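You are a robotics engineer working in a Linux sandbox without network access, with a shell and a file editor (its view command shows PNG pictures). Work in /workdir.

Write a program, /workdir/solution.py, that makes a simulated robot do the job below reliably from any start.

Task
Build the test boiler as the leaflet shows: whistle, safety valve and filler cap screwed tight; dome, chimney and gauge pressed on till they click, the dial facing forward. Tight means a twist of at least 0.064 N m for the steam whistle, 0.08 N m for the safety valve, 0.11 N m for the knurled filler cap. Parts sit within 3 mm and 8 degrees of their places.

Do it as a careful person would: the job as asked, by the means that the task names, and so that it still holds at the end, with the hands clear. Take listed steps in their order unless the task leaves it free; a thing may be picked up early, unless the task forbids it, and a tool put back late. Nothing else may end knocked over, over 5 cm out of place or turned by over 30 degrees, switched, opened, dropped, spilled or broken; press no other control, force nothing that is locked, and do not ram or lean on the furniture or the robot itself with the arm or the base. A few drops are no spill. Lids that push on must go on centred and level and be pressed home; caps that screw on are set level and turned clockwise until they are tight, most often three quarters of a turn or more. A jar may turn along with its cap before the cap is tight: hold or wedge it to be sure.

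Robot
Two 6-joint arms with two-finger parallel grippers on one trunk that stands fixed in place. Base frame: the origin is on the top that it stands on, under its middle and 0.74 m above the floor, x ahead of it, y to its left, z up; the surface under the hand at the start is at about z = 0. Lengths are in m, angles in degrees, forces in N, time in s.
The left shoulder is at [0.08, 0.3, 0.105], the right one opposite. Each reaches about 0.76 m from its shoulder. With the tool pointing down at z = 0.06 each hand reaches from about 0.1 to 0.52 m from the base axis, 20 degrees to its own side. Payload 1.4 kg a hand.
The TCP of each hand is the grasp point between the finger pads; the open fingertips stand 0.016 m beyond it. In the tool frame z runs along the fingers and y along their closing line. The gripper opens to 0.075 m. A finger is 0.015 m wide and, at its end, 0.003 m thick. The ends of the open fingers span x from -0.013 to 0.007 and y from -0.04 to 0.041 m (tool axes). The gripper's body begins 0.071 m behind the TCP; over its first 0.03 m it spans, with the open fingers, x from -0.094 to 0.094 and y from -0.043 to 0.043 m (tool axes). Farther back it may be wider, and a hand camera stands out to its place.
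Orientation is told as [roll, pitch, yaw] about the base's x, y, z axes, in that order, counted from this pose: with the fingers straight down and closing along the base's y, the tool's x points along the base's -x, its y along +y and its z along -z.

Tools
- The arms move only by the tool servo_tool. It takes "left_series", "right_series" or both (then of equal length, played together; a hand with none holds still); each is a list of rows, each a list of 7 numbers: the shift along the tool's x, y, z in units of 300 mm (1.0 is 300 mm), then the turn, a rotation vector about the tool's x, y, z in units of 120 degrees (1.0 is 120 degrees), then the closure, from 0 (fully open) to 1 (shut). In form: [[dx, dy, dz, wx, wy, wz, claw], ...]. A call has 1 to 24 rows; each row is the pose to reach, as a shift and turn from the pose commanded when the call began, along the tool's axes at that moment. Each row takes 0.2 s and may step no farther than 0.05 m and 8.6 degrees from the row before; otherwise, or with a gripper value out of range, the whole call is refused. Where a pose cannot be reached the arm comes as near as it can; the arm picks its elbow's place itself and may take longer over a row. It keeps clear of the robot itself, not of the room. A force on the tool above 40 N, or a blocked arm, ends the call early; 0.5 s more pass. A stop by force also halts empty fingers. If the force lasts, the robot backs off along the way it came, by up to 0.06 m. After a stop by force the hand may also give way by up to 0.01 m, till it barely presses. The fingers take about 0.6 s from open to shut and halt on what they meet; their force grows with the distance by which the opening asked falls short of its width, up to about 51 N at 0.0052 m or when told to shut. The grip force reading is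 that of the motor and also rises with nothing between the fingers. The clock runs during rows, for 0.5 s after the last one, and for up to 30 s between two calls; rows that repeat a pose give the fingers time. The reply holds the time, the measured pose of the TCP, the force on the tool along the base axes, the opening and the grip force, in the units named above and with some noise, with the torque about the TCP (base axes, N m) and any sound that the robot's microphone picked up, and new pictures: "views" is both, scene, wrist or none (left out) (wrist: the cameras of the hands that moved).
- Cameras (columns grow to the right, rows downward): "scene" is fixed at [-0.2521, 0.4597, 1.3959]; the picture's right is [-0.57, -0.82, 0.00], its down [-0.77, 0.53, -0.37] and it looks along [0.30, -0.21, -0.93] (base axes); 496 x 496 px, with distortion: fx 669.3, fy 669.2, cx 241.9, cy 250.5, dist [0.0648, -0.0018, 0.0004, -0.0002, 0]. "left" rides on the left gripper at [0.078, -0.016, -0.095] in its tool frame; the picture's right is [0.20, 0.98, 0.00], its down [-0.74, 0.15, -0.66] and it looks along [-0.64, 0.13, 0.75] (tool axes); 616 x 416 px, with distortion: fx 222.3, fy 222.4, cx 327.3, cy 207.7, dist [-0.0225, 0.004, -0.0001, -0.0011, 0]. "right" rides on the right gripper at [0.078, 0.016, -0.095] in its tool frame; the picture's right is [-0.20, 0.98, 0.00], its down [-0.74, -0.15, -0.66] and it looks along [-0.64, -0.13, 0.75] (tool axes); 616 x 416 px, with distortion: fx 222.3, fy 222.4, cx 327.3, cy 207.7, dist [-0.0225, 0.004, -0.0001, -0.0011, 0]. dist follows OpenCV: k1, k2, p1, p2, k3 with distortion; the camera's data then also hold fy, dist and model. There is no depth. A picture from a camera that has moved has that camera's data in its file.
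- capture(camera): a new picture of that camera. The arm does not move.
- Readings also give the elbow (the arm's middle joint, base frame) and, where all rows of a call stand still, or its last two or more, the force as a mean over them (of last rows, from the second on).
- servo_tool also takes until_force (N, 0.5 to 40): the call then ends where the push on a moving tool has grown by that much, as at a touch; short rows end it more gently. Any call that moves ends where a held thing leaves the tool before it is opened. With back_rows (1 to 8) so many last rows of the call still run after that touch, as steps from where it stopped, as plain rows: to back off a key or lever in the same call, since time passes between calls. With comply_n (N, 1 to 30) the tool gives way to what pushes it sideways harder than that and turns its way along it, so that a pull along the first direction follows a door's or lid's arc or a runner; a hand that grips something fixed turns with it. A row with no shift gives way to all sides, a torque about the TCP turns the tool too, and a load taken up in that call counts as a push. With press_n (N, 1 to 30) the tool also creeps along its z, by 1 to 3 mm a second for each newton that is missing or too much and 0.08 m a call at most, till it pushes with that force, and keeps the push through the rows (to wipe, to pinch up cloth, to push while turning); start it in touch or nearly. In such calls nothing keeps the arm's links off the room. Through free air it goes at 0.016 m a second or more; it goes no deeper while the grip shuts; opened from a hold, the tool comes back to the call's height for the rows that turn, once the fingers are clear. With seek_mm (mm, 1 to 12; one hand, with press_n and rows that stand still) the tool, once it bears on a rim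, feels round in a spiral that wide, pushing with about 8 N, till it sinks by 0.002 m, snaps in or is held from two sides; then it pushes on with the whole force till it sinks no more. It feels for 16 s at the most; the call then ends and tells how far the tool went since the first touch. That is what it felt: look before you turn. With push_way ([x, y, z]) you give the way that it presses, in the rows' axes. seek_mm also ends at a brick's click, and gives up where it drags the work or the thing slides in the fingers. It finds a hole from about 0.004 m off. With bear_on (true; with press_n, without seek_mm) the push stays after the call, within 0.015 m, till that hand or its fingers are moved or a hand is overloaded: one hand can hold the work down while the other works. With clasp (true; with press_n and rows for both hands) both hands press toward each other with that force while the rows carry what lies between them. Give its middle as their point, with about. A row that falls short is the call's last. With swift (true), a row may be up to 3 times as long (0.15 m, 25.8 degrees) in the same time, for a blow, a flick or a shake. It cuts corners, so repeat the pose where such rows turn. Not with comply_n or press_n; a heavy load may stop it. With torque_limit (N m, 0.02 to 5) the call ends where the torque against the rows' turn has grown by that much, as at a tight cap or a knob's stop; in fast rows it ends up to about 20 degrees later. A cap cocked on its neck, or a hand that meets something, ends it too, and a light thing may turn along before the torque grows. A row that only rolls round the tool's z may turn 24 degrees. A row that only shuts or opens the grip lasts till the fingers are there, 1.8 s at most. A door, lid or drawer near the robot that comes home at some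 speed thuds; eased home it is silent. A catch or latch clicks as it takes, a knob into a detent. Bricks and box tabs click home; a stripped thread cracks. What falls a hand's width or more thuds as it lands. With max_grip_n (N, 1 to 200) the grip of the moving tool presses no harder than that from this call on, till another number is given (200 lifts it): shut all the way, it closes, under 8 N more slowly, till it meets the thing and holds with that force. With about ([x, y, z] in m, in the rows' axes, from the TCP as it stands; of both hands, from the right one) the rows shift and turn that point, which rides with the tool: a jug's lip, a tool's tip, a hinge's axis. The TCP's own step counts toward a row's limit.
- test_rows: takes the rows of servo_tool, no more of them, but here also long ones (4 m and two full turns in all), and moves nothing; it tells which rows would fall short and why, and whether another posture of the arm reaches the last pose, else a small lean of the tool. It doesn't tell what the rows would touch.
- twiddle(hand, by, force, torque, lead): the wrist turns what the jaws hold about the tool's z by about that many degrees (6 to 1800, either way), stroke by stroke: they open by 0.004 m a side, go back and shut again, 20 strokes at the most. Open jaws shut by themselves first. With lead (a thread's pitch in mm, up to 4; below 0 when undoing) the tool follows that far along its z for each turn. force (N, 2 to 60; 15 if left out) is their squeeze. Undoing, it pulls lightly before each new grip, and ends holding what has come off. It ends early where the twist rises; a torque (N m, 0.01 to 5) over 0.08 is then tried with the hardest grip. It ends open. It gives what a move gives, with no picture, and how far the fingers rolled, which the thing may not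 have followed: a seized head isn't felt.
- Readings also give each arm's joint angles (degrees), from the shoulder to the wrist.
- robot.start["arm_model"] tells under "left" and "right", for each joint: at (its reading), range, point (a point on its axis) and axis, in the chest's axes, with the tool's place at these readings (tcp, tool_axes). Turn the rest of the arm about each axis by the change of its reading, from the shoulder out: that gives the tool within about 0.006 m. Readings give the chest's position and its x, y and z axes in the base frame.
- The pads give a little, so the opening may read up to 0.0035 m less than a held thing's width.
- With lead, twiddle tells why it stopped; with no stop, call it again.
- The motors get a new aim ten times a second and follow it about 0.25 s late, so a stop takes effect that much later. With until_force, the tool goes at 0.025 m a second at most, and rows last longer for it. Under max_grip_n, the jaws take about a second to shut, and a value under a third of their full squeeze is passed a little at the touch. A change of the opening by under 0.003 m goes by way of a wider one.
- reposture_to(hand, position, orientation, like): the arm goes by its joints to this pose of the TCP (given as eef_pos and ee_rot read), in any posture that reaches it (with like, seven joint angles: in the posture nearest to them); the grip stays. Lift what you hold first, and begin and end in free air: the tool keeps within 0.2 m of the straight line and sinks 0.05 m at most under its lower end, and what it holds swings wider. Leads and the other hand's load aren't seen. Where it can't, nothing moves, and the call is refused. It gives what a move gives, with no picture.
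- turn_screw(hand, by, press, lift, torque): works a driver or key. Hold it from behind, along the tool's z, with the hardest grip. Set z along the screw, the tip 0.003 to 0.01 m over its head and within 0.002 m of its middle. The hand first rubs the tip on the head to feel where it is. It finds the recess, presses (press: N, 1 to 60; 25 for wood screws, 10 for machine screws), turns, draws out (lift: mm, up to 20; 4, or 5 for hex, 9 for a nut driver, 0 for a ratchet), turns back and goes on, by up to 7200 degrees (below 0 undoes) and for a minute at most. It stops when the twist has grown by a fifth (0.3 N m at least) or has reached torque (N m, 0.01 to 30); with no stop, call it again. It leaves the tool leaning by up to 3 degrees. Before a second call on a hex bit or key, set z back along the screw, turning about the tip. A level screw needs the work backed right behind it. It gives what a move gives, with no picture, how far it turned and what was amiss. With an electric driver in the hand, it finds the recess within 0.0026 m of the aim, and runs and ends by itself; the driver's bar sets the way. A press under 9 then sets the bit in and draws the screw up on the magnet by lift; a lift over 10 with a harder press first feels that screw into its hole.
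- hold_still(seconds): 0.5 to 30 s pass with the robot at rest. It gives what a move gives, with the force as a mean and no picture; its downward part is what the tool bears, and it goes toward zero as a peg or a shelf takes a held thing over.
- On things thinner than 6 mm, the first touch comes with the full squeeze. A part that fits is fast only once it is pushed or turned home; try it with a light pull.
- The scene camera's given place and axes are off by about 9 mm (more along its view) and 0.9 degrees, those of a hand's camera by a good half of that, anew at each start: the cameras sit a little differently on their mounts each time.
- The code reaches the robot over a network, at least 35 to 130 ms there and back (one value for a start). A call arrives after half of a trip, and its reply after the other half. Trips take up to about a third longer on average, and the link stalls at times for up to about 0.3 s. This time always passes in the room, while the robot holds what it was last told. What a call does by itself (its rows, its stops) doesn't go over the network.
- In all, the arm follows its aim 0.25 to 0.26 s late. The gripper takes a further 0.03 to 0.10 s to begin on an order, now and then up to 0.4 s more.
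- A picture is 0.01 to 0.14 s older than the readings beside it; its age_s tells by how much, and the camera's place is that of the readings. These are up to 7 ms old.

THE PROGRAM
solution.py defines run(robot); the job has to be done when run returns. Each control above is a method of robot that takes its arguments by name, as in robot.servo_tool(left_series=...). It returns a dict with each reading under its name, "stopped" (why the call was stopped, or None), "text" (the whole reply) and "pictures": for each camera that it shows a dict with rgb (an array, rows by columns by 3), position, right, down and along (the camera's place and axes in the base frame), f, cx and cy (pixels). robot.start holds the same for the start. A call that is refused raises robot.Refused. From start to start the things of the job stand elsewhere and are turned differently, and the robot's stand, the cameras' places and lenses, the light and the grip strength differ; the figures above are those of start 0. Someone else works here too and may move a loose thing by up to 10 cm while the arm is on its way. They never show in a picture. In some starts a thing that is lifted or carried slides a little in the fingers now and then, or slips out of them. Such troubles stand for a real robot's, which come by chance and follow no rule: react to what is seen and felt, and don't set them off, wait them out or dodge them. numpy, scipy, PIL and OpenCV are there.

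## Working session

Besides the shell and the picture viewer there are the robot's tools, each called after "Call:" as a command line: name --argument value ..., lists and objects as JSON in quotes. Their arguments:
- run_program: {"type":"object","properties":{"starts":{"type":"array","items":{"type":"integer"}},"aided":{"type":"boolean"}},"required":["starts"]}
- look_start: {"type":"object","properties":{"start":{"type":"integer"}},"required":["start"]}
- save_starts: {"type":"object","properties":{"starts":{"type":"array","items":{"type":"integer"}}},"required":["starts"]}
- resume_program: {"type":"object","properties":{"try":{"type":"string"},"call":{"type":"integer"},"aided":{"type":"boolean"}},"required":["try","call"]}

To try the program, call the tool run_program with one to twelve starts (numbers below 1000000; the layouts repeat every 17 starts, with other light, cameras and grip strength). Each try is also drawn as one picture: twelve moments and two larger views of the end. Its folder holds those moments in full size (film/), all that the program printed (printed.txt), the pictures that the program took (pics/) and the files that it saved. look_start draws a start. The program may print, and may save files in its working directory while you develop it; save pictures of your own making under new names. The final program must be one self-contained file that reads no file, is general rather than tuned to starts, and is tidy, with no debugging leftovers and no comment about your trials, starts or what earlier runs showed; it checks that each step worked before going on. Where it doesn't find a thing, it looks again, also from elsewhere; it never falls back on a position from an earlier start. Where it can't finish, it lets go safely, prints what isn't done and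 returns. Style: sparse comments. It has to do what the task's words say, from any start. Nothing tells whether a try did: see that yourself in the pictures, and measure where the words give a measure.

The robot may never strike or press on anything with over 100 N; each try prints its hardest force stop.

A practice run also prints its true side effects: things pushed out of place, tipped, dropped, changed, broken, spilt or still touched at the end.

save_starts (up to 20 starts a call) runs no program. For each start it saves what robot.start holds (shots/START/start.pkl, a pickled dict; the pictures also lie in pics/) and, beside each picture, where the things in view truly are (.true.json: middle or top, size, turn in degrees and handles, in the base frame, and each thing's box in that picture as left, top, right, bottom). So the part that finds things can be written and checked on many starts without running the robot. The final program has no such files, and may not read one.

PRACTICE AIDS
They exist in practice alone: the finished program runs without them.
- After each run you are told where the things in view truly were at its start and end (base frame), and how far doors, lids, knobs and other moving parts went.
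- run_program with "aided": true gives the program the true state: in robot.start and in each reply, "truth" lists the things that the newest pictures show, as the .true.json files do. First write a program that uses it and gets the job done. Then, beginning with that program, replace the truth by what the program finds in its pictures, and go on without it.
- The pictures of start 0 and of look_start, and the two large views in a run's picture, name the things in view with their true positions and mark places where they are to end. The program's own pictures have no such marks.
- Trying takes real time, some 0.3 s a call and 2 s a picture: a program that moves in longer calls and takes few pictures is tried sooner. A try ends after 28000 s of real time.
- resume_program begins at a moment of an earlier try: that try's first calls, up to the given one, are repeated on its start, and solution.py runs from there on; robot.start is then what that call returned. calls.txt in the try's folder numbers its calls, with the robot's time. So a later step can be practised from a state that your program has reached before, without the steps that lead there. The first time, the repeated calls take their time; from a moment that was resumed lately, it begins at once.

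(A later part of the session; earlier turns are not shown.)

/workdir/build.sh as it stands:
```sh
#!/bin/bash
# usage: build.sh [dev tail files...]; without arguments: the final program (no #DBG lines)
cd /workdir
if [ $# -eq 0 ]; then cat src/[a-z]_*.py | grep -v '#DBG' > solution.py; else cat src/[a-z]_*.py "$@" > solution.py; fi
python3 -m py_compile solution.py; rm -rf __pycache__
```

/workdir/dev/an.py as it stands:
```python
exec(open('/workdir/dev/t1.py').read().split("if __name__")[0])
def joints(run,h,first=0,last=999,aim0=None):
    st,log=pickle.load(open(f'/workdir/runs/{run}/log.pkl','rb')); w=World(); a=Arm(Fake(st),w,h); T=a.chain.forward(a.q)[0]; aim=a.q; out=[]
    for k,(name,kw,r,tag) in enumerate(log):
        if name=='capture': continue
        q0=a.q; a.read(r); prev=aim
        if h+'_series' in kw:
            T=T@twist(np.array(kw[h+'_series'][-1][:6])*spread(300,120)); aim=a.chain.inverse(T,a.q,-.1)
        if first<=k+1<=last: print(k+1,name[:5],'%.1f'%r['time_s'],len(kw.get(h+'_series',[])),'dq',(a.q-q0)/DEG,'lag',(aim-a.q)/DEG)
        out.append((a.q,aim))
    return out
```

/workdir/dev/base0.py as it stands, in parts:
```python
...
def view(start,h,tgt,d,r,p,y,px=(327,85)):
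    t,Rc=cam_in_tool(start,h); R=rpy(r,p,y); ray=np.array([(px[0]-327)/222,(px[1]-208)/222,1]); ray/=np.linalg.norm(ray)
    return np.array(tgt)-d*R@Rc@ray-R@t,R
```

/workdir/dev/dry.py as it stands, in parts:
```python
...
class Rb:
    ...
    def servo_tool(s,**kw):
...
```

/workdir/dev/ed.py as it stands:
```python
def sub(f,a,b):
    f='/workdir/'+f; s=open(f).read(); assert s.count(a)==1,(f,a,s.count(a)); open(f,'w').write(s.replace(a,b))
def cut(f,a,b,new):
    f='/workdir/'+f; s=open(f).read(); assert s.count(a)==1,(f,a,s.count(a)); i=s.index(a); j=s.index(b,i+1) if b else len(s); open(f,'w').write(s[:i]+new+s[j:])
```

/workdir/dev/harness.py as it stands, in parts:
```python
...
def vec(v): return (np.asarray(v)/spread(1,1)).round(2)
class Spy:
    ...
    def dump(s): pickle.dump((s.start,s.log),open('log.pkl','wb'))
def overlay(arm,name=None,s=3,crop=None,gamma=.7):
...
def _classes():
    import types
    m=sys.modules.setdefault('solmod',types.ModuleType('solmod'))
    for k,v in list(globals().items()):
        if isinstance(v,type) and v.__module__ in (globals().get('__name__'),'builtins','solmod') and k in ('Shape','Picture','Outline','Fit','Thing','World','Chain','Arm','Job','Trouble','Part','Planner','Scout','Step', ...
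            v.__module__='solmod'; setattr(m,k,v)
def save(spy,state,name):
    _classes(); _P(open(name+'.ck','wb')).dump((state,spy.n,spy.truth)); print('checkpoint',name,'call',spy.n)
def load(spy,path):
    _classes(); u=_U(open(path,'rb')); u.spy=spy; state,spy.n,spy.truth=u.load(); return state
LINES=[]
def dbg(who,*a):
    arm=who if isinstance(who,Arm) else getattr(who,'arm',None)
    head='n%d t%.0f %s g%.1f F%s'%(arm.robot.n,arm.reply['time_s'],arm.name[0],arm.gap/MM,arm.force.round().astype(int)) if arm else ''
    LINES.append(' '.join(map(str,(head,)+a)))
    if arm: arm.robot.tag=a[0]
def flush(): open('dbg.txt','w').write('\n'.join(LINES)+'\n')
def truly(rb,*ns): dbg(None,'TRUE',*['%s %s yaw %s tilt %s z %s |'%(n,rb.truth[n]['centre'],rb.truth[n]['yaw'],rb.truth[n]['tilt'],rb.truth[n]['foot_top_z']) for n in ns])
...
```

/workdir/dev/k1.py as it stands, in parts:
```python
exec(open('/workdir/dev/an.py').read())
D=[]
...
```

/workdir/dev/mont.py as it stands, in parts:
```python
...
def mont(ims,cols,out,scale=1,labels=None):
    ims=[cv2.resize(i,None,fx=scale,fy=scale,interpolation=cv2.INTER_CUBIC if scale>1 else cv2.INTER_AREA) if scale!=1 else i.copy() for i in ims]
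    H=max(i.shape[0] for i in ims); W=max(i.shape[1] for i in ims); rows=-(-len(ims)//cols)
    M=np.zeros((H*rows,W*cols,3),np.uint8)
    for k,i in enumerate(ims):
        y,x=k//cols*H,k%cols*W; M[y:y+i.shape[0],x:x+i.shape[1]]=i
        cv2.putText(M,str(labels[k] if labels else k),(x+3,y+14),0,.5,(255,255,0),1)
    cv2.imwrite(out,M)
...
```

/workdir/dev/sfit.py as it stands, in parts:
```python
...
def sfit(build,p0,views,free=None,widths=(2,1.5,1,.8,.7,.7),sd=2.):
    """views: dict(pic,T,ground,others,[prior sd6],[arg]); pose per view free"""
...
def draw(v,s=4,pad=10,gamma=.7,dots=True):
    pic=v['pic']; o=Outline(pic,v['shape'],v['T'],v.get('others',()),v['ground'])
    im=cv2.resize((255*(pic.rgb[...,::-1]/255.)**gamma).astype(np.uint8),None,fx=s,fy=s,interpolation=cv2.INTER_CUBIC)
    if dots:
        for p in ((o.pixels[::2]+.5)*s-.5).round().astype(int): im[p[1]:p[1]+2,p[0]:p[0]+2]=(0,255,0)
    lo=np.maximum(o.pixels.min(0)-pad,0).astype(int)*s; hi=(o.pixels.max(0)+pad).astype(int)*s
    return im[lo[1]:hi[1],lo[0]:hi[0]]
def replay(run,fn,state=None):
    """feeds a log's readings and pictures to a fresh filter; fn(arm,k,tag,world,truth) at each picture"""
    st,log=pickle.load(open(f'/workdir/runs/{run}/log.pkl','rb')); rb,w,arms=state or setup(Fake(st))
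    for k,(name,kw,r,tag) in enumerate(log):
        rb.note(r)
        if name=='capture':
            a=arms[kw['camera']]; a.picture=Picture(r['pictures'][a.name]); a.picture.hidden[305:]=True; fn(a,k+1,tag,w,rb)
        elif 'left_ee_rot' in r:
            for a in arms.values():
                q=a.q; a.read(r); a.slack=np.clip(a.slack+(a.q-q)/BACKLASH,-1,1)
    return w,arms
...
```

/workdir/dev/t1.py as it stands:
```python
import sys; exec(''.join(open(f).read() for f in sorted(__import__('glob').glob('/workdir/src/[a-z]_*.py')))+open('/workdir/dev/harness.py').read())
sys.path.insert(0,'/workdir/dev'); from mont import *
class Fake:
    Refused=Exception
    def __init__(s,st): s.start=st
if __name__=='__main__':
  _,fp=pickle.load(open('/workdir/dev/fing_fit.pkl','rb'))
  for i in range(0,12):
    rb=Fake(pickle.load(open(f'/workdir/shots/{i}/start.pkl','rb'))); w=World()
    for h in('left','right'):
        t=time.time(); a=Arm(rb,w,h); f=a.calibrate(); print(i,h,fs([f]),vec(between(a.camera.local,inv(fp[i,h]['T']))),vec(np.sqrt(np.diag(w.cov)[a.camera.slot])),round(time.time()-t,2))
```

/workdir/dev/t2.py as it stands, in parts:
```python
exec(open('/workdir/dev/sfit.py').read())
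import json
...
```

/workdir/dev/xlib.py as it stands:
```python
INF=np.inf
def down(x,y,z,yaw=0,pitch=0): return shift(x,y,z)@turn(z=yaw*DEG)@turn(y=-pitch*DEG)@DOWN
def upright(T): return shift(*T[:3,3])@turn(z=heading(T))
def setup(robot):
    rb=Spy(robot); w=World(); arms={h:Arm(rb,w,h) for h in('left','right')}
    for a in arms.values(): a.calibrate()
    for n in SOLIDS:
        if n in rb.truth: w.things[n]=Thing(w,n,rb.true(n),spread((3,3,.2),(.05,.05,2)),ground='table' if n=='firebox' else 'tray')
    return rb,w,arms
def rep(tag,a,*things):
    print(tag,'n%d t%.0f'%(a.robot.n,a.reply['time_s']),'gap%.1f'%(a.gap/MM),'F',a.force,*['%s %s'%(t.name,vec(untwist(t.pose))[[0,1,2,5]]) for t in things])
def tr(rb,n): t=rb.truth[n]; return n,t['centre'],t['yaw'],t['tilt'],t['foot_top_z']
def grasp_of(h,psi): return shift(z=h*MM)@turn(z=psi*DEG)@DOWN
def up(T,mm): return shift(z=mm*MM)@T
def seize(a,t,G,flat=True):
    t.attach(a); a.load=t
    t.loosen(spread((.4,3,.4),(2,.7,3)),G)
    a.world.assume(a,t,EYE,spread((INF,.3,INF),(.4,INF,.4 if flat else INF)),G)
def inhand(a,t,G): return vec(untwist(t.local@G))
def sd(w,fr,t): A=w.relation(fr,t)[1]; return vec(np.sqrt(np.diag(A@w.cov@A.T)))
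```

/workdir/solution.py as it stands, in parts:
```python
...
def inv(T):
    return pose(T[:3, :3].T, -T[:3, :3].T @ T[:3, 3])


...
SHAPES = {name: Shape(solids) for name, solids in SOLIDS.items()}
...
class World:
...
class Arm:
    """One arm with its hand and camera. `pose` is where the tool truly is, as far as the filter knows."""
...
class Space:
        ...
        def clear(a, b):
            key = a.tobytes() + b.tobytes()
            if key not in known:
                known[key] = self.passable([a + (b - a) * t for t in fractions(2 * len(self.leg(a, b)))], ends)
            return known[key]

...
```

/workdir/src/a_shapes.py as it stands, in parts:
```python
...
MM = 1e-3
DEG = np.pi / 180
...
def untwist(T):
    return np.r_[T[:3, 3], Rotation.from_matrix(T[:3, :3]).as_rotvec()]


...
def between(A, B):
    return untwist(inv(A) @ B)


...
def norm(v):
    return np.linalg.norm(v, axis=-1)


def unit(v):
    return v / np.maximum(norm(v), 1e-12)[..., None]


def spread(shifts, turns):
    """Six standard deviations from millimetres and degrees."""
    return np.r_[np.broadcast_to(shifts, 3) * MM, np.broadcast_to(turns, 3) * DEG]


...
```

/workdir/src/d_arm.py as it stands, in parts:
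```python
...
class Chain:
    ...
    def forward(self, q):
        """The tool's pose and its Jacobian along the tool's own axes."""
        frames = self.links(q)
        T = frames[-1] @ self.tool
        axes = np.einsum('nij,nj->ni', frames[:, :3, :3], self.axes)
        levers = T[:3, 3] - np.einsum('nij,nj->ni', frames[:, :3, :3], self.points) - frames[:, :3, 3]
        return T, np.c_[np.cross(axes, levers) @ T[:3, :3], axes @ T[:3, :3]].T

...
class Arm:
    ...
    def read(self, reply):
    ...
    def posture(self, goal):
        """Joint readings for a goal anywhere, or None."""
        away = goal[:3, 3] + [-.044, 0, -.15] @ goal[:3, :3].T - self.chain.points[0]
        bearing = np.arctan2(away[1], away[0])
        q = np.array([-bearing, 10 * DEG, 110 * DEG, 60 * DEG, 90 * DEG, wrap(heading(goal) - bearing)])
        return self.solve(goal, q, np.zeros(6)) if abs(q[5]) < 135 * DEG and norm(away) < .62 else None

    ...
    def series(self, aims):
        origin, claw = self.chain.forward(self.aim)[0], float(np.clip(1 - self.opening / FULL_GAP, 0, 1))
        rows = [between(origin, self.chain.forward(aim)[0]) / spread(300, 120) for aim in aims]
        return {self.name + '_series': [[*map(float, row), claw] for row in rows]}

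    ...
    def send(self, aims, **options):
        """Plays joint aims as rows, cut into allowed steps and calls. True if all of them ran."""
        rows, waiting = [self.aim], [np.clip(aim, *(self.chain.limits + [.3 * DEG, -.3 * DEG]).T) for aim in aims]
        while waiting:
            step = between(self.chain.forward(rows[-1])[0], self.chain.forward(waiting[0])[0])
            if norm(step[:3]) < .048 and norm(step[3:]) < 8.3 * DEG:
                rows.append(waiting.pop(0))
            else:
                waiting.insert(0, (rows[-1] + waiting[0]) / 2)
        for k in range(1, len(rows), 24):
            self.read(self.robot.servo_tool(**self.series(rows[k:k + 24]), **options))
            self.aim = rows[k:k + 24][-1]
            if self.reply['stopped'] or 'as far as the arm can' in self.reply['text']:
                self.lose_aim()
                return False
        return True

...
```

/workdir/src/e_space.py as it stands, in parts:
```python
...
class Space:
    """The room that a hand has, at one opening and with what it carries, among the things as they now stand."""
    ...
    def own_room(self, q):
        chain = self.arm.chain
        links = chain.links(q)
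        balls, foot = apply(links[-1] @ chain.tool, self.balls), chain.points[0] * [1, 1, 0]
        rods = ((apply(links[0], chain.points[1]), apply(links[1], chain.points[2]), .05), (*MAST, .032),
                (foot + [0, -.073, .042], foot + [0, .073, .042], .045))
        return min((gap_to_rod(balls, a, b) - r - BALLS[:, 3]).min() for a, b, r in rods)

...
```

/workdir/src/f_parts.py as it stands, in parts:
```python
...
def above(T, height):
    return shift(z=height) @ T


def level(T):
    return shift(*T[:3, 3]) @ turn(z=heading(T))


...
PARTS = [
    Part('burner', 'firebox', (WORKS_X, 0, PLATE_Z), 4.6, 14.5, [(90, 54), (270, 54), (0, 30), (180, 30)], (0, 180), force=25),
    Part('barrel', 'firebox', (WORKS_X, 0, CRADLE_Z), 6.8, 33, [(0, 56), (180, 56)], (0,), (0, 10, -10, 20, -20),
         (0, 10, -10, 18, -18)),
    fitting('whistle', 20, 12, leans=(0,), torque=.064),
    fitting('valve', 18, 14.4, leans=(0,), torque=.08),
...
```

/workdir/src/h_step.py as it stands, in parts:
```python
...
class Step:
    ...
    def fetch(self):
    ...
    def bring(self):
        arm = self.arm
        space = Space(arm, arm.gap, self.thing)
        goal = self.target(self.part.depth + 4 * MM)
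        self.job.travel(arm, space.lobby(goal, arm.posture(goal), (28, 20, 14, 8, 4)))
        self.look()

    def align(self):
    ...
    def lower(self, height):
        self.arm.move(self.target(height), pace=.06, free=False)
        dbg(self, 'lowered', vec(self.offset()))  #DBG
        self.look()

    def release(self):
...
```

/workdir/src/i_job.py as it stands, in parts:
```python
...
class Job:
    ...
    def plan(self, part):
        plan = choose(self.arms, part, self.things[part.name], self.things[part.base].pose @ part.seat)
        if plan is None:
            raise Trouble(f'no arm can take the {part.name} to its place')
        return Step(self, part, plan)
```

```bash
cd /workdir && python3 - <<'E'
exec(open('dev/an.py').read())
st,log=pickle.load(open('runs/016_start0/log.pkl','rb'))
import collections
for k,kw,r,t in log[38:43]: print(k,r['text'][:260].replace('\n',' '))
print(collections.Counter([r['text'].split(': ',2)[-1][:80] for k,kw,r,t in log[39:]]).most_common(5))
job,s=load(Spy(Fake(st)),'runs/016_start0/burner_done.ck')
s=job.plan(PARTS[1]); a=s.arm; goal=level(s.thing.pose)@s.grasp
for h in(0,20,40,55,70):
    q=a.posture(above(goal,h*MM)); print(h,q/DEG,Space(a,.074).own_room(q)/MM,vec(untwist(a.chain.forward(q)[0])))
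print(a.q/DEG,vec(untwist(s.thing.pose)))
E
```

```text
servo_tool time_s: 96.3 left_eef_pos: [0.1811, 0.1944, 0.1069] left_ee_rot: [2.0, -2.1, -91.8] left_wrist_force: [-0.4, -0.3, -2.2] left_mean force: [-0.15, 0.0, -1.79] left_moment: [-0.02, -0.05, -0.01] left_finger_gap: 0.0746 left_grip_force: 0.1 left_joint angles: [51
test_rows left hand would fall short: row 24 (row 24: joint 6 at its end (1 is at the shoulder); short by 0.01 m and 197.0 degrees; another posture of the arm reaches the last pose)
test_rows left hand would fall short: row 24 (row 24: joint 6 at its end (1 is at the shoulder); short by 0.01 m and 197.0 degrees; another posture of the arm reaches the last pose)
test_rows left hand would fall short: row 24 (row 24: joint 6 at its end (1 is at the shoulder); short by 0.01 m and 197.0 degrees; another posture of the arm reaches the last pose)
test_rows left hand would fall short: row 24 (row 24: joint 6 at its end (1 is at the shoulder); short by 0.01 m and 197.0 degrees; another posture of the arm reaches the last pose)
[('joint 6 at its end (1 is at the shoulder); short by 0.01 m and 197.0 degrees; an', 13), ('joint 4 at its end (1 is at the shoulder); short by 0.005 m and 185.0 degrees; a', 10), ('joint 6 at its end (1 is at the shoulder); short by 0.011 m and 197.0 degrees; a', 6), ('joint 4 at its end (1 is at the shoulder); short by 0.01 m and 219.0 degrees; an', 6), ('joint 4 at its end (1 is at the shoulder); short by 0.013 m and 262.0 degrees; a', 6)]
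0 [-50.52  13.42 109.95  65.05 105.1   39.68] 118.54845609850254 [ 206.64  503.27   43.03  118.52 -120.42  -21.11]
20 [-50.48  12.09 106.83  69.52 105.09  39.72] 121.25078197747847 [ 206.71  503.03   63.1   118.51 -120.42  -21.11]
40 [-50.45  11.09 103.37  73.99 105.08  39.76] 125.94252130889282 [ 206.76  502.78   83.14  118.51 -120.41  -21.11]
55 [-50.42  10.56 100.56  77.35 105.08  39.79] 124.59115602024369 [ 206.79  502.58   98.16  118.5  -120.41  -21.1 ]
70 [-50.39  10.22  97.55  80.72 105.07  39.81] 122.98967611518393 [ 206.81  502.38  113.15  118.49 -120.4   -21.1 ]
[ 51.48 -20.52 125.26  72.53  90.16 -40.19] [207. 495.   4.   0.   0. -90.]
```

View /workdir/runs/016_start0/burner_hover.png

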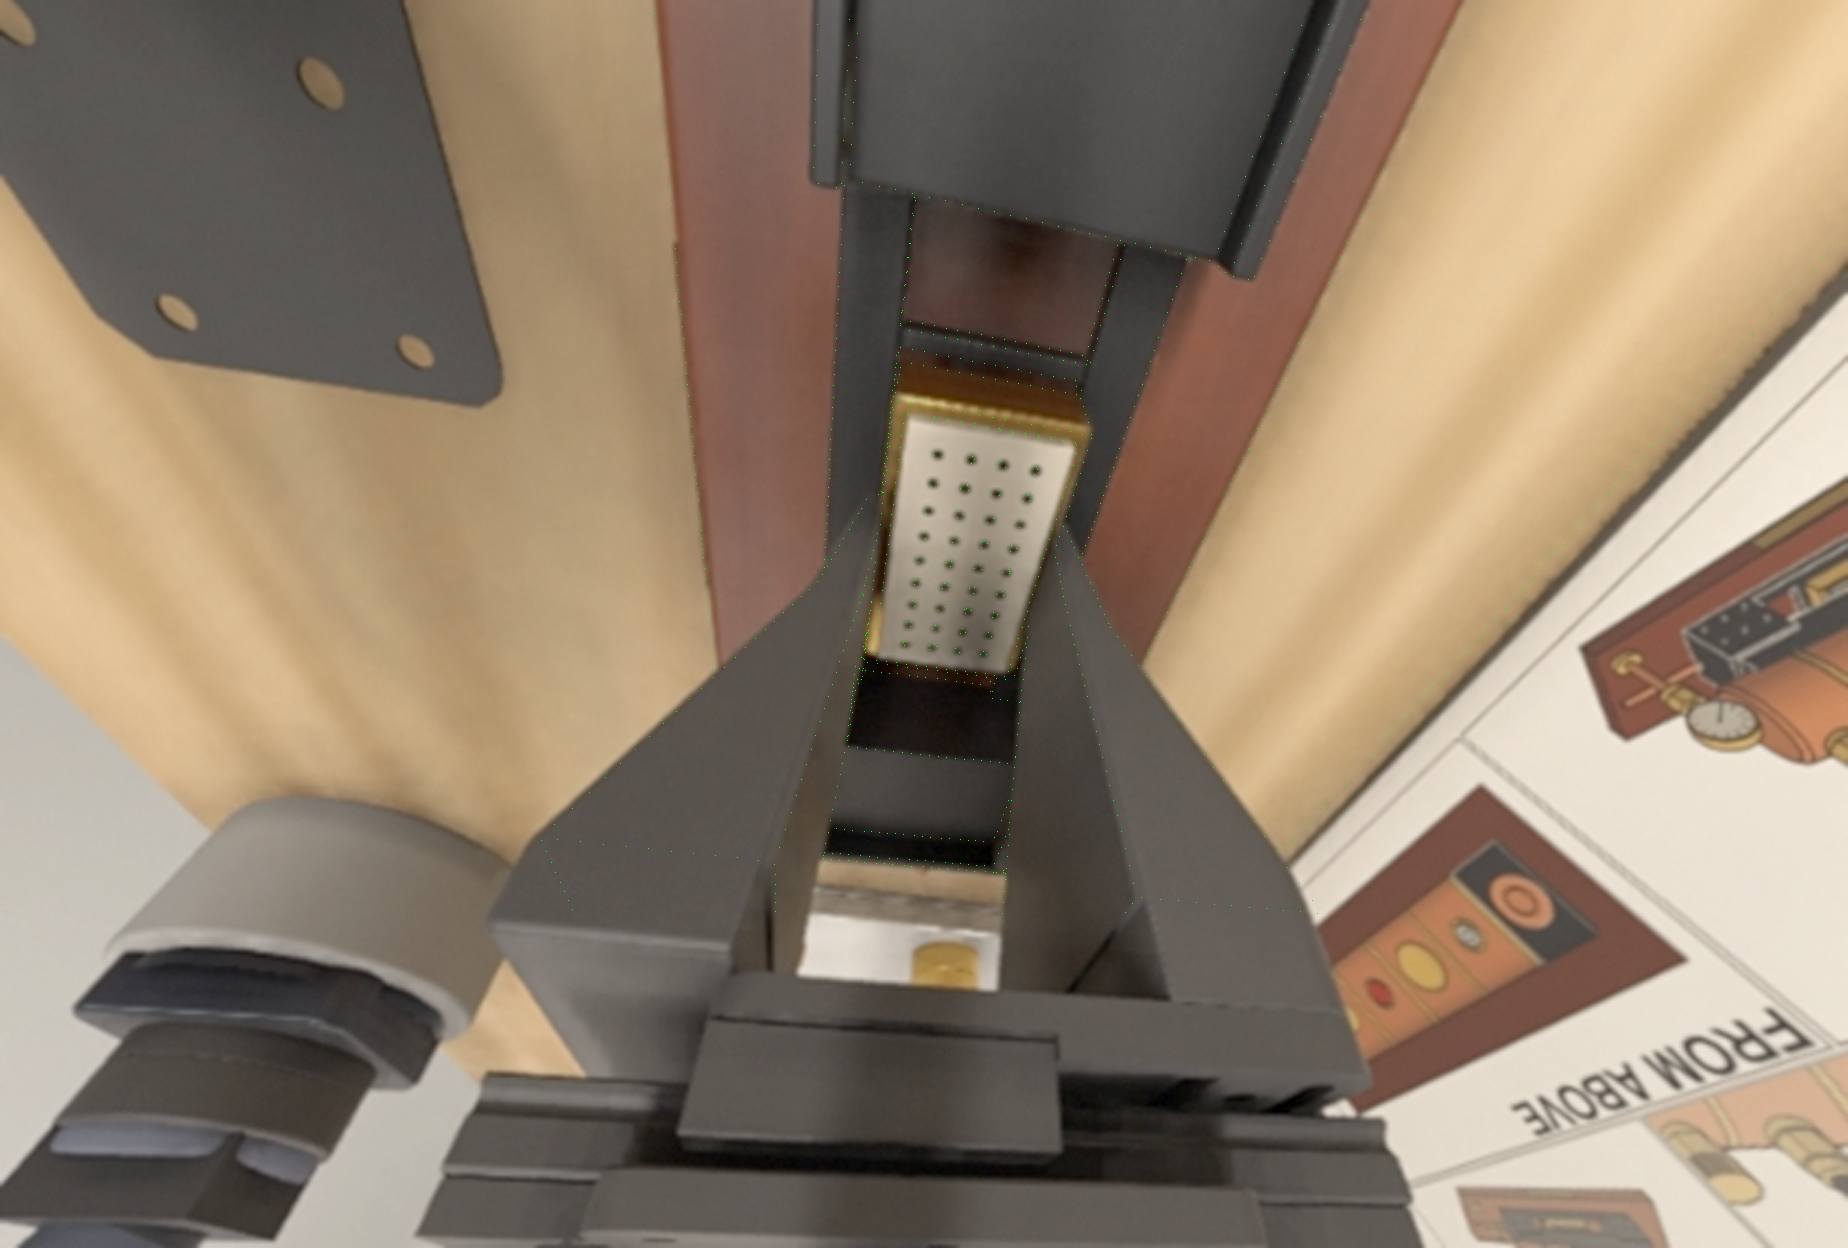

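```bash
cd /workdir && python3 - <<'E'
exec(open('dev/ed.py').read())
cut('src/d_arm.py',"        rows = [between(origin","        return {self.name","""        rows = [np.zeros(6)]
        for aim in aims:
            row = between(origin, self.chain.forward(aim)[0])
            if norm(row[3:] - rows[-1][3:]) > np.pi:
                row[3:] -= 2 * np.pi * unit(row[3:])
            rows.append(row)
""")
sub('src/d_arm.py',"[[*map(float, row), claw] for row in rows]","[[*map(float, row / spread(300, 120)), claw] for row in rows[1:]]")
cut('src/d_arm.py',"        for k in range(1, len(rows), 24):","            if self.reply['stopped']","""        while len(rows) > 1:
            turned = np.cumsum(abs(np.diff(rows[:25], axis=0)).sum(1))
            count = 24 if np.ptp(rows[:25], axis=0).sum() < 2 else max(1, int((turned < 2).sum()))
            self.read(self.robot.servo_tool(**self.series(rows[1:count + 1]), **options))
            rows = rows[min(count, len(rows) - 1):]
            self.aim = rows[0]
""")
E
cat > dev/x6.py <<'E'
def run(robot):
    rb=Spy(robot); job,s=load(rb,'/workdir/runs/016_start0/burner_done.ck')
    try:
        for part in PARTS[1:3]:
            s=job.plan(part); dbg(s,'plan',part.name,vec(untwist(s.grasp)),s.spin/DEG)
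            s.fetch(); truly(rb,part.name); s.bring(); s.align(); overlay(s.arm,part.name+'_hover'); save(rb,(job,s),part.name+'_hover')
            if part.torque: break
            s.lower(-1*MM); truly(rb,part.name,'firebox'); s.release(); truly(rb,part.name,'firebox'); overlay(s.arm,part.name+'_done')
            save(rb,(job,s),part.name+'_done')
    finally: rb.dump(); flush()
E
./build.sh dev/harness.py dev/x6.py; sed -n 34,41p runs/016_start0/calls.txt | cut -c1-150
```

```text
34 88.9 s servo_tool
35 89.0 s capture
36 91.5 s servo_tool
37 93.7 s servo_tool
38 93.7 s capture
39 96.3 s servo_tool
40 96.5 s test_rows
41 96.6 s test_rows
```

Call:
resume_program --try "016_start0" --call 38 --aided true

```text
start 0: the program crashed; ended at 194 s after 41 calls; force stops 0; side effects: boiler barrel is still touched; picture: runs/017_start0/film.png
truly, at the start (base frame, m): ceramic burner middle [0.133, 0.445, 0.012], turned -90.0 degrees; copper boiler barrel middle [0.207, 0.495, 0.042], turned -90.0 degrees; steam whistle middle [0.141, -0.021, 0.024], turned -95.0 degrees; safety valve middle [0.136, -0.087, 0.02], turned -95.0 degrees; knurled filler cap middle [0.131, -0.153, 0.014], turned -95.0 degrees; brass steam dome middle [0.217, -0.027, 0.018], turned -95.0 degrees; black chimney middle [0.211, -0.093, 0.04], turned -95.0 degrees; pressure gauge middle [0.206, -0.159, 0.027], turned -95.0 degrees; boiler leaflet middle [0.427, 0.205, 0.133], turned -90.0 degrees; boiler firebox middle [0.185, 0.195, 0.03], turned -90.0 degrees; shallow cream tray middle [0.175, 0.495, 0.007], turned -90.0 degrees; shallow white tray middle [0.174, -0.09, 0.007], turned -95.0 degrees; yellow duster middle [0.562, 0.524, 0.019], its own corners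 [[0.654, 0.587, 0.015], [0.647, 0.48, 0.003], [0.454, 0.465, 0.005], [0.603, 0.625, 0.015]], 30% lying open; blue sock middle [0.4, 0.669, 0.003], its own corners (two of the hem, then the upper outer ends) [[0.219, 0.713, 0.006], [0.394, 0.585, 0.002], [0.594, 0.684, 0.003], [0.557, 0.75, 0.006]], the middle of its top edge [0.372, 0.681, 0.002], 100% lying open
truly, at the end (base frame, m): copper boiler barrel middle [0.184, 0.208, 0.078], turned -90.0 degrees; steam whistle middle [0.141, -0.021, 0.024], turned -95.0 degrees; safety valve middle [0.136, -0.087, 0.02], turned -95.0 degrees; knurled filler cap middle [0.131, -0.153, 0.014], turned -95.0 degrees; brass steam dome middle [0.217, -0.027, 0.018], turned -95.0 degrees; black chimney middle [0.211, -0.093, 0.04], turned -95.0 degrees; pressure gauge middle [0.206, -0.159, 0.027], turned -95.0 degrees; boiler firebox middle [0.185, 0.195, 0.03], turned -90.0 degrees; shallow cream tray middle [0.175, 0.495, 0.007], turned -90.0 degrees; boiler leaflet middle [0.427, 0.205, 0.133], turned -90.0 degrees; shallow white tray middle [0.174, -0.09, 0.007], turned -95.0 degrees
checkpoint barrel_hover call 73
checkpoint barrel_done call 78
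Traceback (most recent call last):
  File "solution.py", line 1186, in run
    s.fetch(); truly(rb,part.name); s.bring(); s.align(); overlay(s.arm,part.name+'_hover'); save(rb,(job,s),part.name+'_hover')
    ~~~~~~~^^
  File "solution.py", line 1049, in fetch
    self.job.travel(arm, goal @ lobby)
    ~~~~~~~~~~~~~~~^^^^^^^^^^^^^^^^^^^
  File "solution.py", line 1114, in travel
    arm.follow(None if q is None else Space(arm, arm.gap, arm.load).route(q))
    ~~~~~~~~~~^^^^^^^^^^^^^^^^^^^^^^^^^^^^^^^^^^^^^^^^^^^^^^^^^^^^^^^^^^^^^^^
  File "solution.py", line 743, in follow
    raise Trouble(f'the {self.name} arm finds no way to its goal')
solmod.Trouble: the left arm finds no way to its goal
```

```bash
cd /workdir && cat runs/017_start0/dbg.txt | cut -c1-200; python3 - <<'E'
import cv2,sys
sys.path.insert(0,'dev'); from mont import *
mont([cv2.imread('runs/017_start0/barrel_%s.png'%n) for n in('hover','done')],1,'v/a.png',.55)
E
```

```text
n38 t94 l g39.2 F[ 0 -1 -2] plan barrel [  0.     2.78  41.56 162.    -0.     0.  ] 0.0
n43 t104 l g74.5 F[-2 -3 -2] travelled [-1.93  1.2   1.84 -0.45 -0.13 -0.32]
n44 t104 l g74.5 F[-2 -3 -2] approach [0.36 n1448 s2.0 BAD] [ -2.2  -19.91  68.58  -0.45  -0.13  -0.32]
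n46 t107 l g74.5 F[1 0 2] approach [0.36 n1471 s2.1 BAD] [ -0.59 -11.76  37.81  -0.13  -0.05   0.02]
n48 t109 l g74.5 F[ 1 -1  2] approach [0.36 n1415 s2.3 BAD] [-0.92 -4.53 13.92 -0.13 -0.01 -0.18]
n50 t112 l g74.5 F[1 0 1] at [0.28 n1295 s1.9 BAD] [ 0.23  0.67  0.17 -0.23  0.12  0.07]
n52 t115 l g55.7 F[2 1 5] held [0.29 n1208 s2.8 BAD] [ 0.2  -0.01  0.    0.03  0.3   0.  ]
 TRUE barrel [0.212, 0.5, 0.053] yaw -90.0 tilt 1 z [0.014, 0.093] |
n57 t124 l g55.7 F[ 1  2 -4] travelled [ 4.09  3.3  -5.14  0.78  1.76  0.86]
n58 t124 l g55.7 F[ 1  2 -4] look [0.50 n348 s1.7] [0.30 n1196 s4.0 BAD] off [-5.23  1.07 18.82 -0.97  2.2  -0.32] hand [-1.02 -0.   -1.2   0.04  0.6   0.  ]
n60 t127 l g55.7 F[ 1 -2 -4] look [0.70 n126 s1.5] [0.29 n1202 s3.6 BAD] off [ 0.57  6.01 11.47  1.83  0.03  0.15] hand [-1.21 -0.   -0.51  0.04  0.74  0.  ]
n65 t146 l g55.7 F[ 0  0 -6] look [0.52 n371 s1.5] [0.31 n1199 s3.8 BAD] off [-0.53  0.13  8.23  0.35  0.01 -0.04] hand [-1.58 -0.   -0.4   0.04  1.04  0.  ]
n69 t163 l g55.7 F[ 0  0 -6] look [0.49 n381 s1.0] [0.29 n1199 s3.8 BAD] off [ 0.24  1.23  8.67  0.52 -0.08  0.27] hand [-1.67 -0.   -0.23  0.03  1.17  0.  ]
n73 t180 l g55.7 F[ 0  0 -6] look [0.50 n375 s0.7] [0.30 n1198 s3.8 BAD] off [-0.02  0.07  9.09  0.04  0.01 -0.02] hand [-1.7  -0.   -0.17  0.03  1.21  0.  ]
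n74 t184 l g55.7 F[ 3  0 10] lowered [ 1.02 -0.22  7.18 -0.   -0.35  0.19]
n75 t184 l g55.7 F[ 3  0 10] look [0.53 n380 s1.6] [0.30 n1201 s3.7 BAD] off [ 1.11  0.    6.76  0.08 -0.4   0.21] hand [-1.73 -0.    0.01  0.03  1.33  0.  ]
 TRUE barrel [0.186, 0.208, 0.081] yaw -90.0 tilt 2 z [0.041, 0.121] | firebox [0.185, 0.195, 0.03] yaw -90.0 tilt 0 z [0.0, 0.06] |
n78 t190 l g64.9 F[-2 -3 -2] look [0.53 n320 s1.1] [0.30 n1175 s1.9 BAD] off [ 1.64  0.03  6.75  0.1  -0.51  0.25] hand 
 TRUE barrel [0.185, 0.208, 0.078] yaw -90.0 tilt 2 z [0.035, 0.12] | firebox [0.185, 0.195, 0.03] yaw -90.0 tilt 0 z [0.0, 0.06] |
n78 t190 l g64.9 F[-2 -3 -2] plan whistle [   0.      0.     29.     23.49 -178.46   -0.  ] 90.0
```

View /workdir/v/a.png

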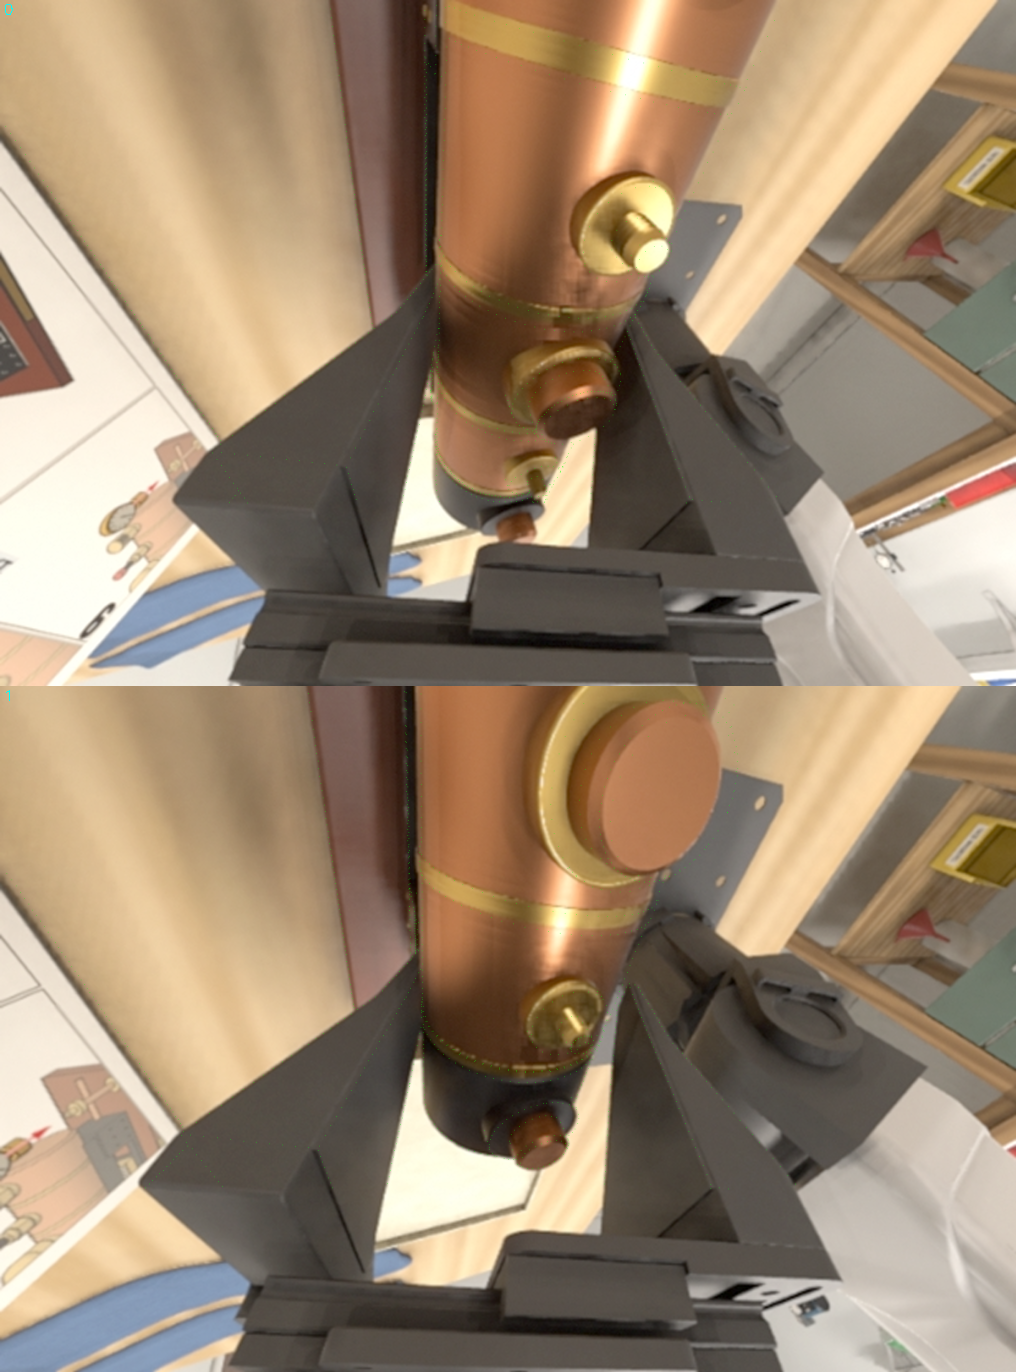

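```bash
cd /workdir && cat >> dev/harness.py <<'E'
VIEWS=[]
_spot=World.spot
def _spy_spot(self,picture,camera,thing,extras=(),**kw):
    fit=_spot(self,picture,camera,thing,extras,**kw); view=inv(camera.pose)
    VIEWS.append(dict(pic=picture,name=thing.name,T=fit.T,Tf=view@thing.pose,cam=camera.pose,ground=thing.ground,score=fit.score,n=camera.parent.robot.n if camera.parent else 0,held=isinstance(thing.parent,Arm),
        others=[(t.shape,view@t.pose) for t in self.things.values() if t is not thing]+list(extras)))
    return fit
World.spot=_spy_spot
E
cat > dev/play.py <<'E'
# replays a run's logged replies through a program (the run's own tail with the current src); usage: play(run, tail)
import os,pickle,glob
exec(open('/workdir/dev/sfit.py').read())
class Playback:
    Refused=Exception
    def __init__(s,run): s.start,s.log=pickle.load(open(f'/workdir/runs/{run}/log.pkl','rb')); s.k=0
    def __getattr__(s,name):
        def call(**kw):
            if name=='test_rows': return dict(text='ok')
            k=s.k
            if name=='capture':
                while k<len(s.log) and s.log[k][0]!='capture': k+=1
                if k>=len(s.log): raise EOFError
                r=[e[2] for e in s.log[:k] if 'left_ee_rot' in e[2]]
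                if r and k>s.k:
                    for a in ARMS: a.read(r[-1])
                s.k=k+1; return s.log[k][2]
            while k<len(s.log) and s.log[k][0]=='test_rows': k+=1
            if k>=len(s.log): raise EOFError
            if s.log[k][0]=='capture': return [e[2] for e in s.log[:k] if 'left_ee_rot' in e[2]][-1]
            s.k=k+1; return s.log[k][2]
        return call
ARMS=[]
_read=Arm.read
def _r(s,reply):
    if s not in ARMS: ARMS.append(s)
    _read(s,reply)
Arm.read=_r
def play(r):
    src=open(f'/workdir/runs/{r}/solution.py').read(); exec(src[src.rindex('def run(robot)'):],globals()); cwd=os.getcwd(); os.chdir('/tmp'); ARMS.clear(); VIEWS.clear(); LINES.clear()
    try: run(Playback(r))
    except (EOFError,Trouble) as e: print('ended',repr(e))
    os.chdir(cwd); return list(VIEWS)
E
cat > dev/b1.py <<'E'
exec(open('/workdir/dev/play.py').read())
V=[v for v in play('017_start0') if v['name']=='barrel']
print([(v['n'],round(v['score'],2)) for v in V])
for v in V: v['pic'].slopes={}
_classes(); pickle.dump(V,open('/tmp/V.pkl','wb'))
for v in V: v['shape']=SHAPES['barrel']
mont([draw(V[i],3,5) for i in(0,2,4)],3,'/workdir/v/a.png')
st,log=pickle.load(open('/workdir/runs/017_start0/log.pkl','rb'))
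for k,kw,r,t in log[30:37]:
    if 'left_moment' in r: print(t,r['left_wrist_force'],r['left_moment'])
E
python3 dev/b1.py
```

```text
checkpoint barrel_hover call 73
checkpoint barrel_done call 78
ended Trouble('the left arm finds no way to its goal')
[(44, np.float64(0.36)), (46, np.float64(0.36)), (48, np.float64(0.36)), (50, np.float64(0.28)), (52, np.float64(0.29)), (58, np.float64(0.3)), (60, np.float64(0.29)), (65, np.float64(0.31)), (69, np.float64(0.29)), (73, np.float64(0.3)), (75, np.float64(0.3)), (78, np.float64(0.3))]
look [1.3, 0.0, -6.3] [-0.06, -0.01, -0.01]
look [0.4, 1.2, -5.8] [-0.02, -0.01, 0.0]
look [0.2, 0.4, -5.8] [-0.03, 0.01, -0.04]
look [2.8, 0.5, 9.6] [0.37, -0.01, -0.14]
```

View /workdir/v/a.png

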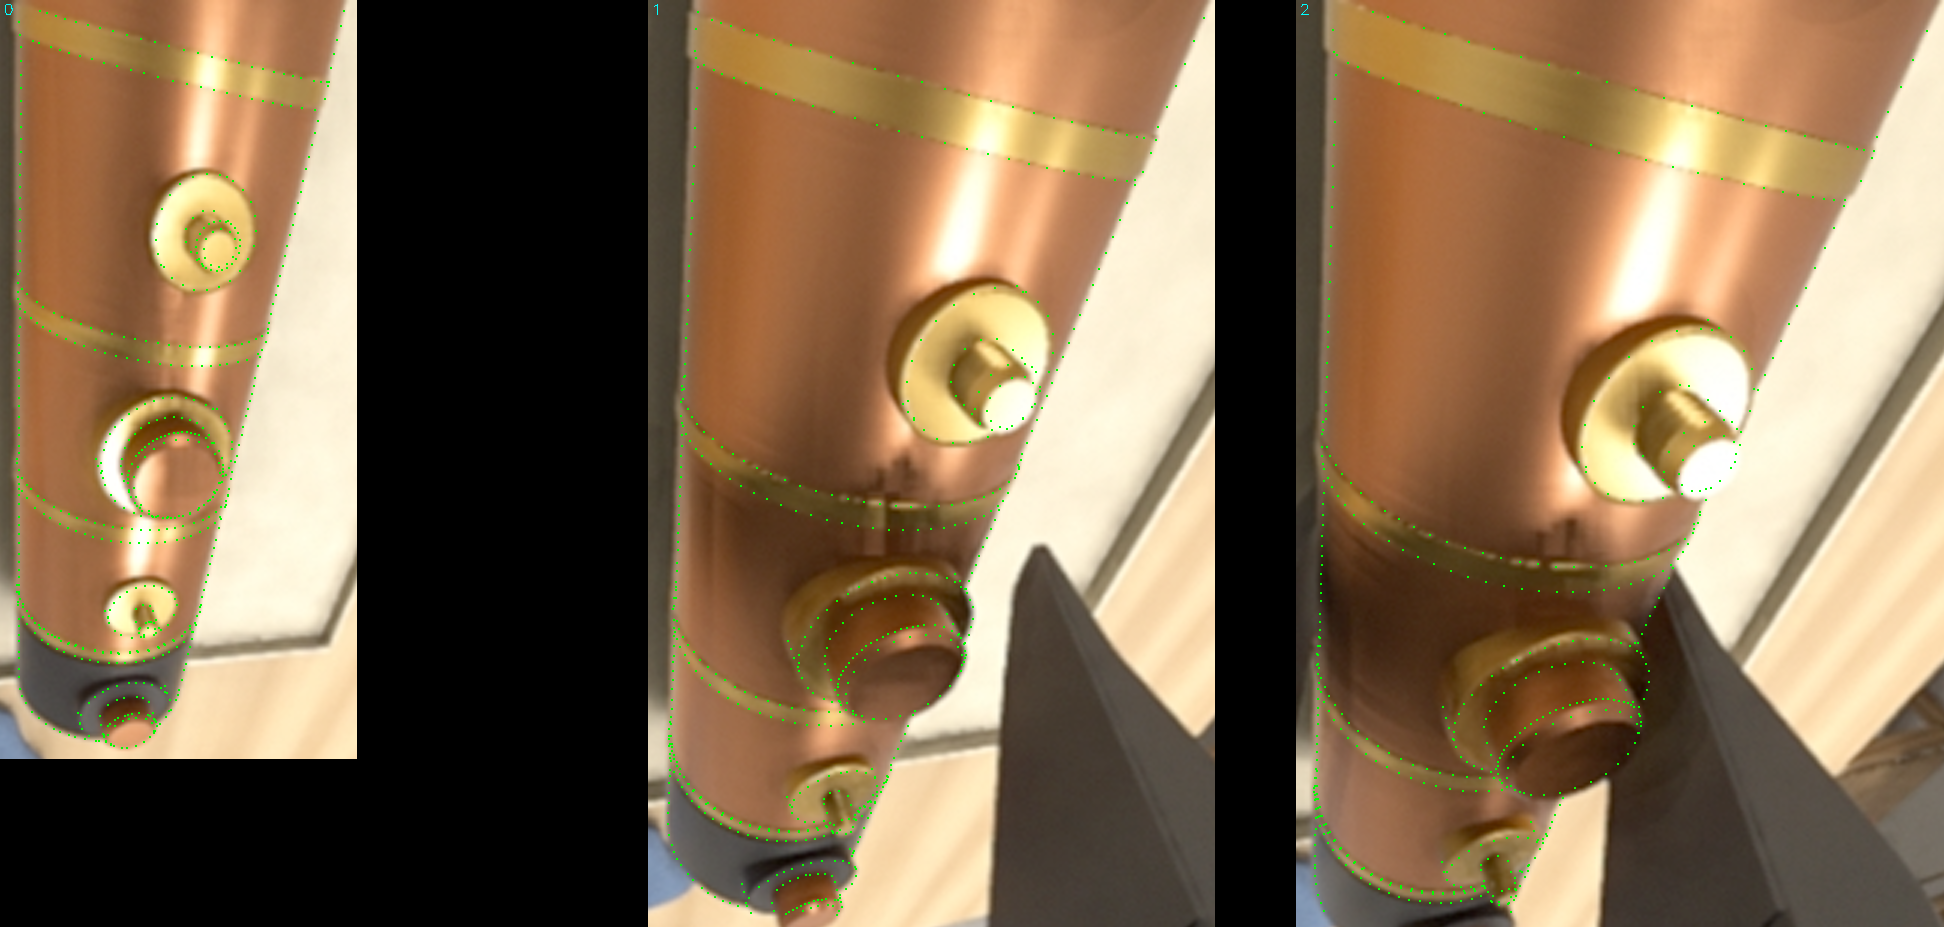

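```bash
cd /workdir && cat dev/f3.py | cut -c1-260; python3 - <<'E'
import pickle
L=pickle.load(open('runs/006_start0/log.pkl','rb')); print(type(L),len(L)); 
print([ (i,e['tag'],list(e['r'].get('pictures',{}))) for i,e in enumerate(L) if e['r'].get('pictures')])
E
```

```text
from fitlib import *
def barrel(p):
    z=p.zc; S=[cyl('copper',p.r,p.xs+p.bw,p.xe,(0,z),axis=0,n=48),cyl('copper',p.r,p.xe,p.xe2,(0,z),axis=0,n=48,r1=p.re),cyl('black',p.rs,p.x0,p.xs,(0,z),axis=0,n=48),box('black',-p.fl,p.fl,-p.fw,p.fw,0,p.fh)]
    S+=[cyl('brass',p.rb,x,x+p.bw,(0,z),axis=0,n=48) for x in(p.xs,p.b1,p.b2,p.b3)]
    for k,(m1,m2) in enumerate([('black','copper'),('brass','brass'),('brass','copper'),('brass','brass'),('brass','brass')]):
        at=(p['s%d'%k],0); r=p['q%d'%k]; t=p['t%d'%k]
        S+=[cyl(m1,p['R%d'%k],z+20,p['h%d'%k],at),cyl(m2,r,p['h%d'%k],t-p.ch,at),cyl(m2,r,t-p.ch,t,at,r1=r-p.ch)]
    return S
p0=dict(zc=37,r=28,rs=28.5,rb=28.4,xs=-69,bw=4,xe=102,xe2=105,re=25,x0=-105,fl=86,fw=22,fh=12,b1=-23,b2=20,b3=63,ch=1,
 s0=-88,s1=-45,s2=-1,s3=42,s4=84,R0=14,R1=9,R2=15,R3=9.5,R4=11,q0=7.5,q1=2.5,q2=10,q3=4,q4=6,h0=68,h1=68,h2=68,h3=68,h4=68,t0=76,t1=76,t2=76,t3=76,t4=76)
if __name__=='__main__':
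    log=pickle.load(open('../runs/006_start0/log.pkl','rb'))
    pics=[Picture(log[k]['r']['pictures']['left']) for k in (103,106,109,112,115,118)]
    B=flat(.207,.495,.004,-np.pi/2); D=twist([.008,.003,.012,.025,.02,0])
    for px,z in (([(303,62),(422,92),(536,122),(639,152),(731,176)],76),([(370,66),(483,96),(594,75),(694,110),(266,30),(769,125)],62)):
        C=inv(B)@pics[0].given@D; d=pics[0].rays((np.array(px)+.5)/1.55-.5)@C[:3,:3].T
        print(((C[:3,3]+d*((z/1e3-C[2,3])/d[:,2])[:,None])*1e3).round(1)[:,:2].tolist())
<class 'list'> 119
[(5, 'ax0', ['left']), (11, 'ax0', ['left']), (17, 'ax0', ['left']), (23, 'ax0', ['left']), (29, 'ax0', ['left']), (30, 'ax1', ['left']), (36, 'ax1', ['left']), (42, 'ax1', ['left']), (48, 'ax1', ['left']), (54, 'ax1', ['left']), (55, 'ax2', ['left']), (61, 'ax2', ['left']), (67, 'ax2', ['left']), (73, 'ax2', ['left']), (79, 'ax2', ['left']), (96, 'dither', ['left']), (98, 'dither', ['left']), (100, 'dither', ['left']), (103, 'view', ['left']), (106, 'view', ['left']), (109, 'view', ['left']), (112, 'view', ['left']), (115, 'view', ['left']), (118, 'view', ['left'])]
```

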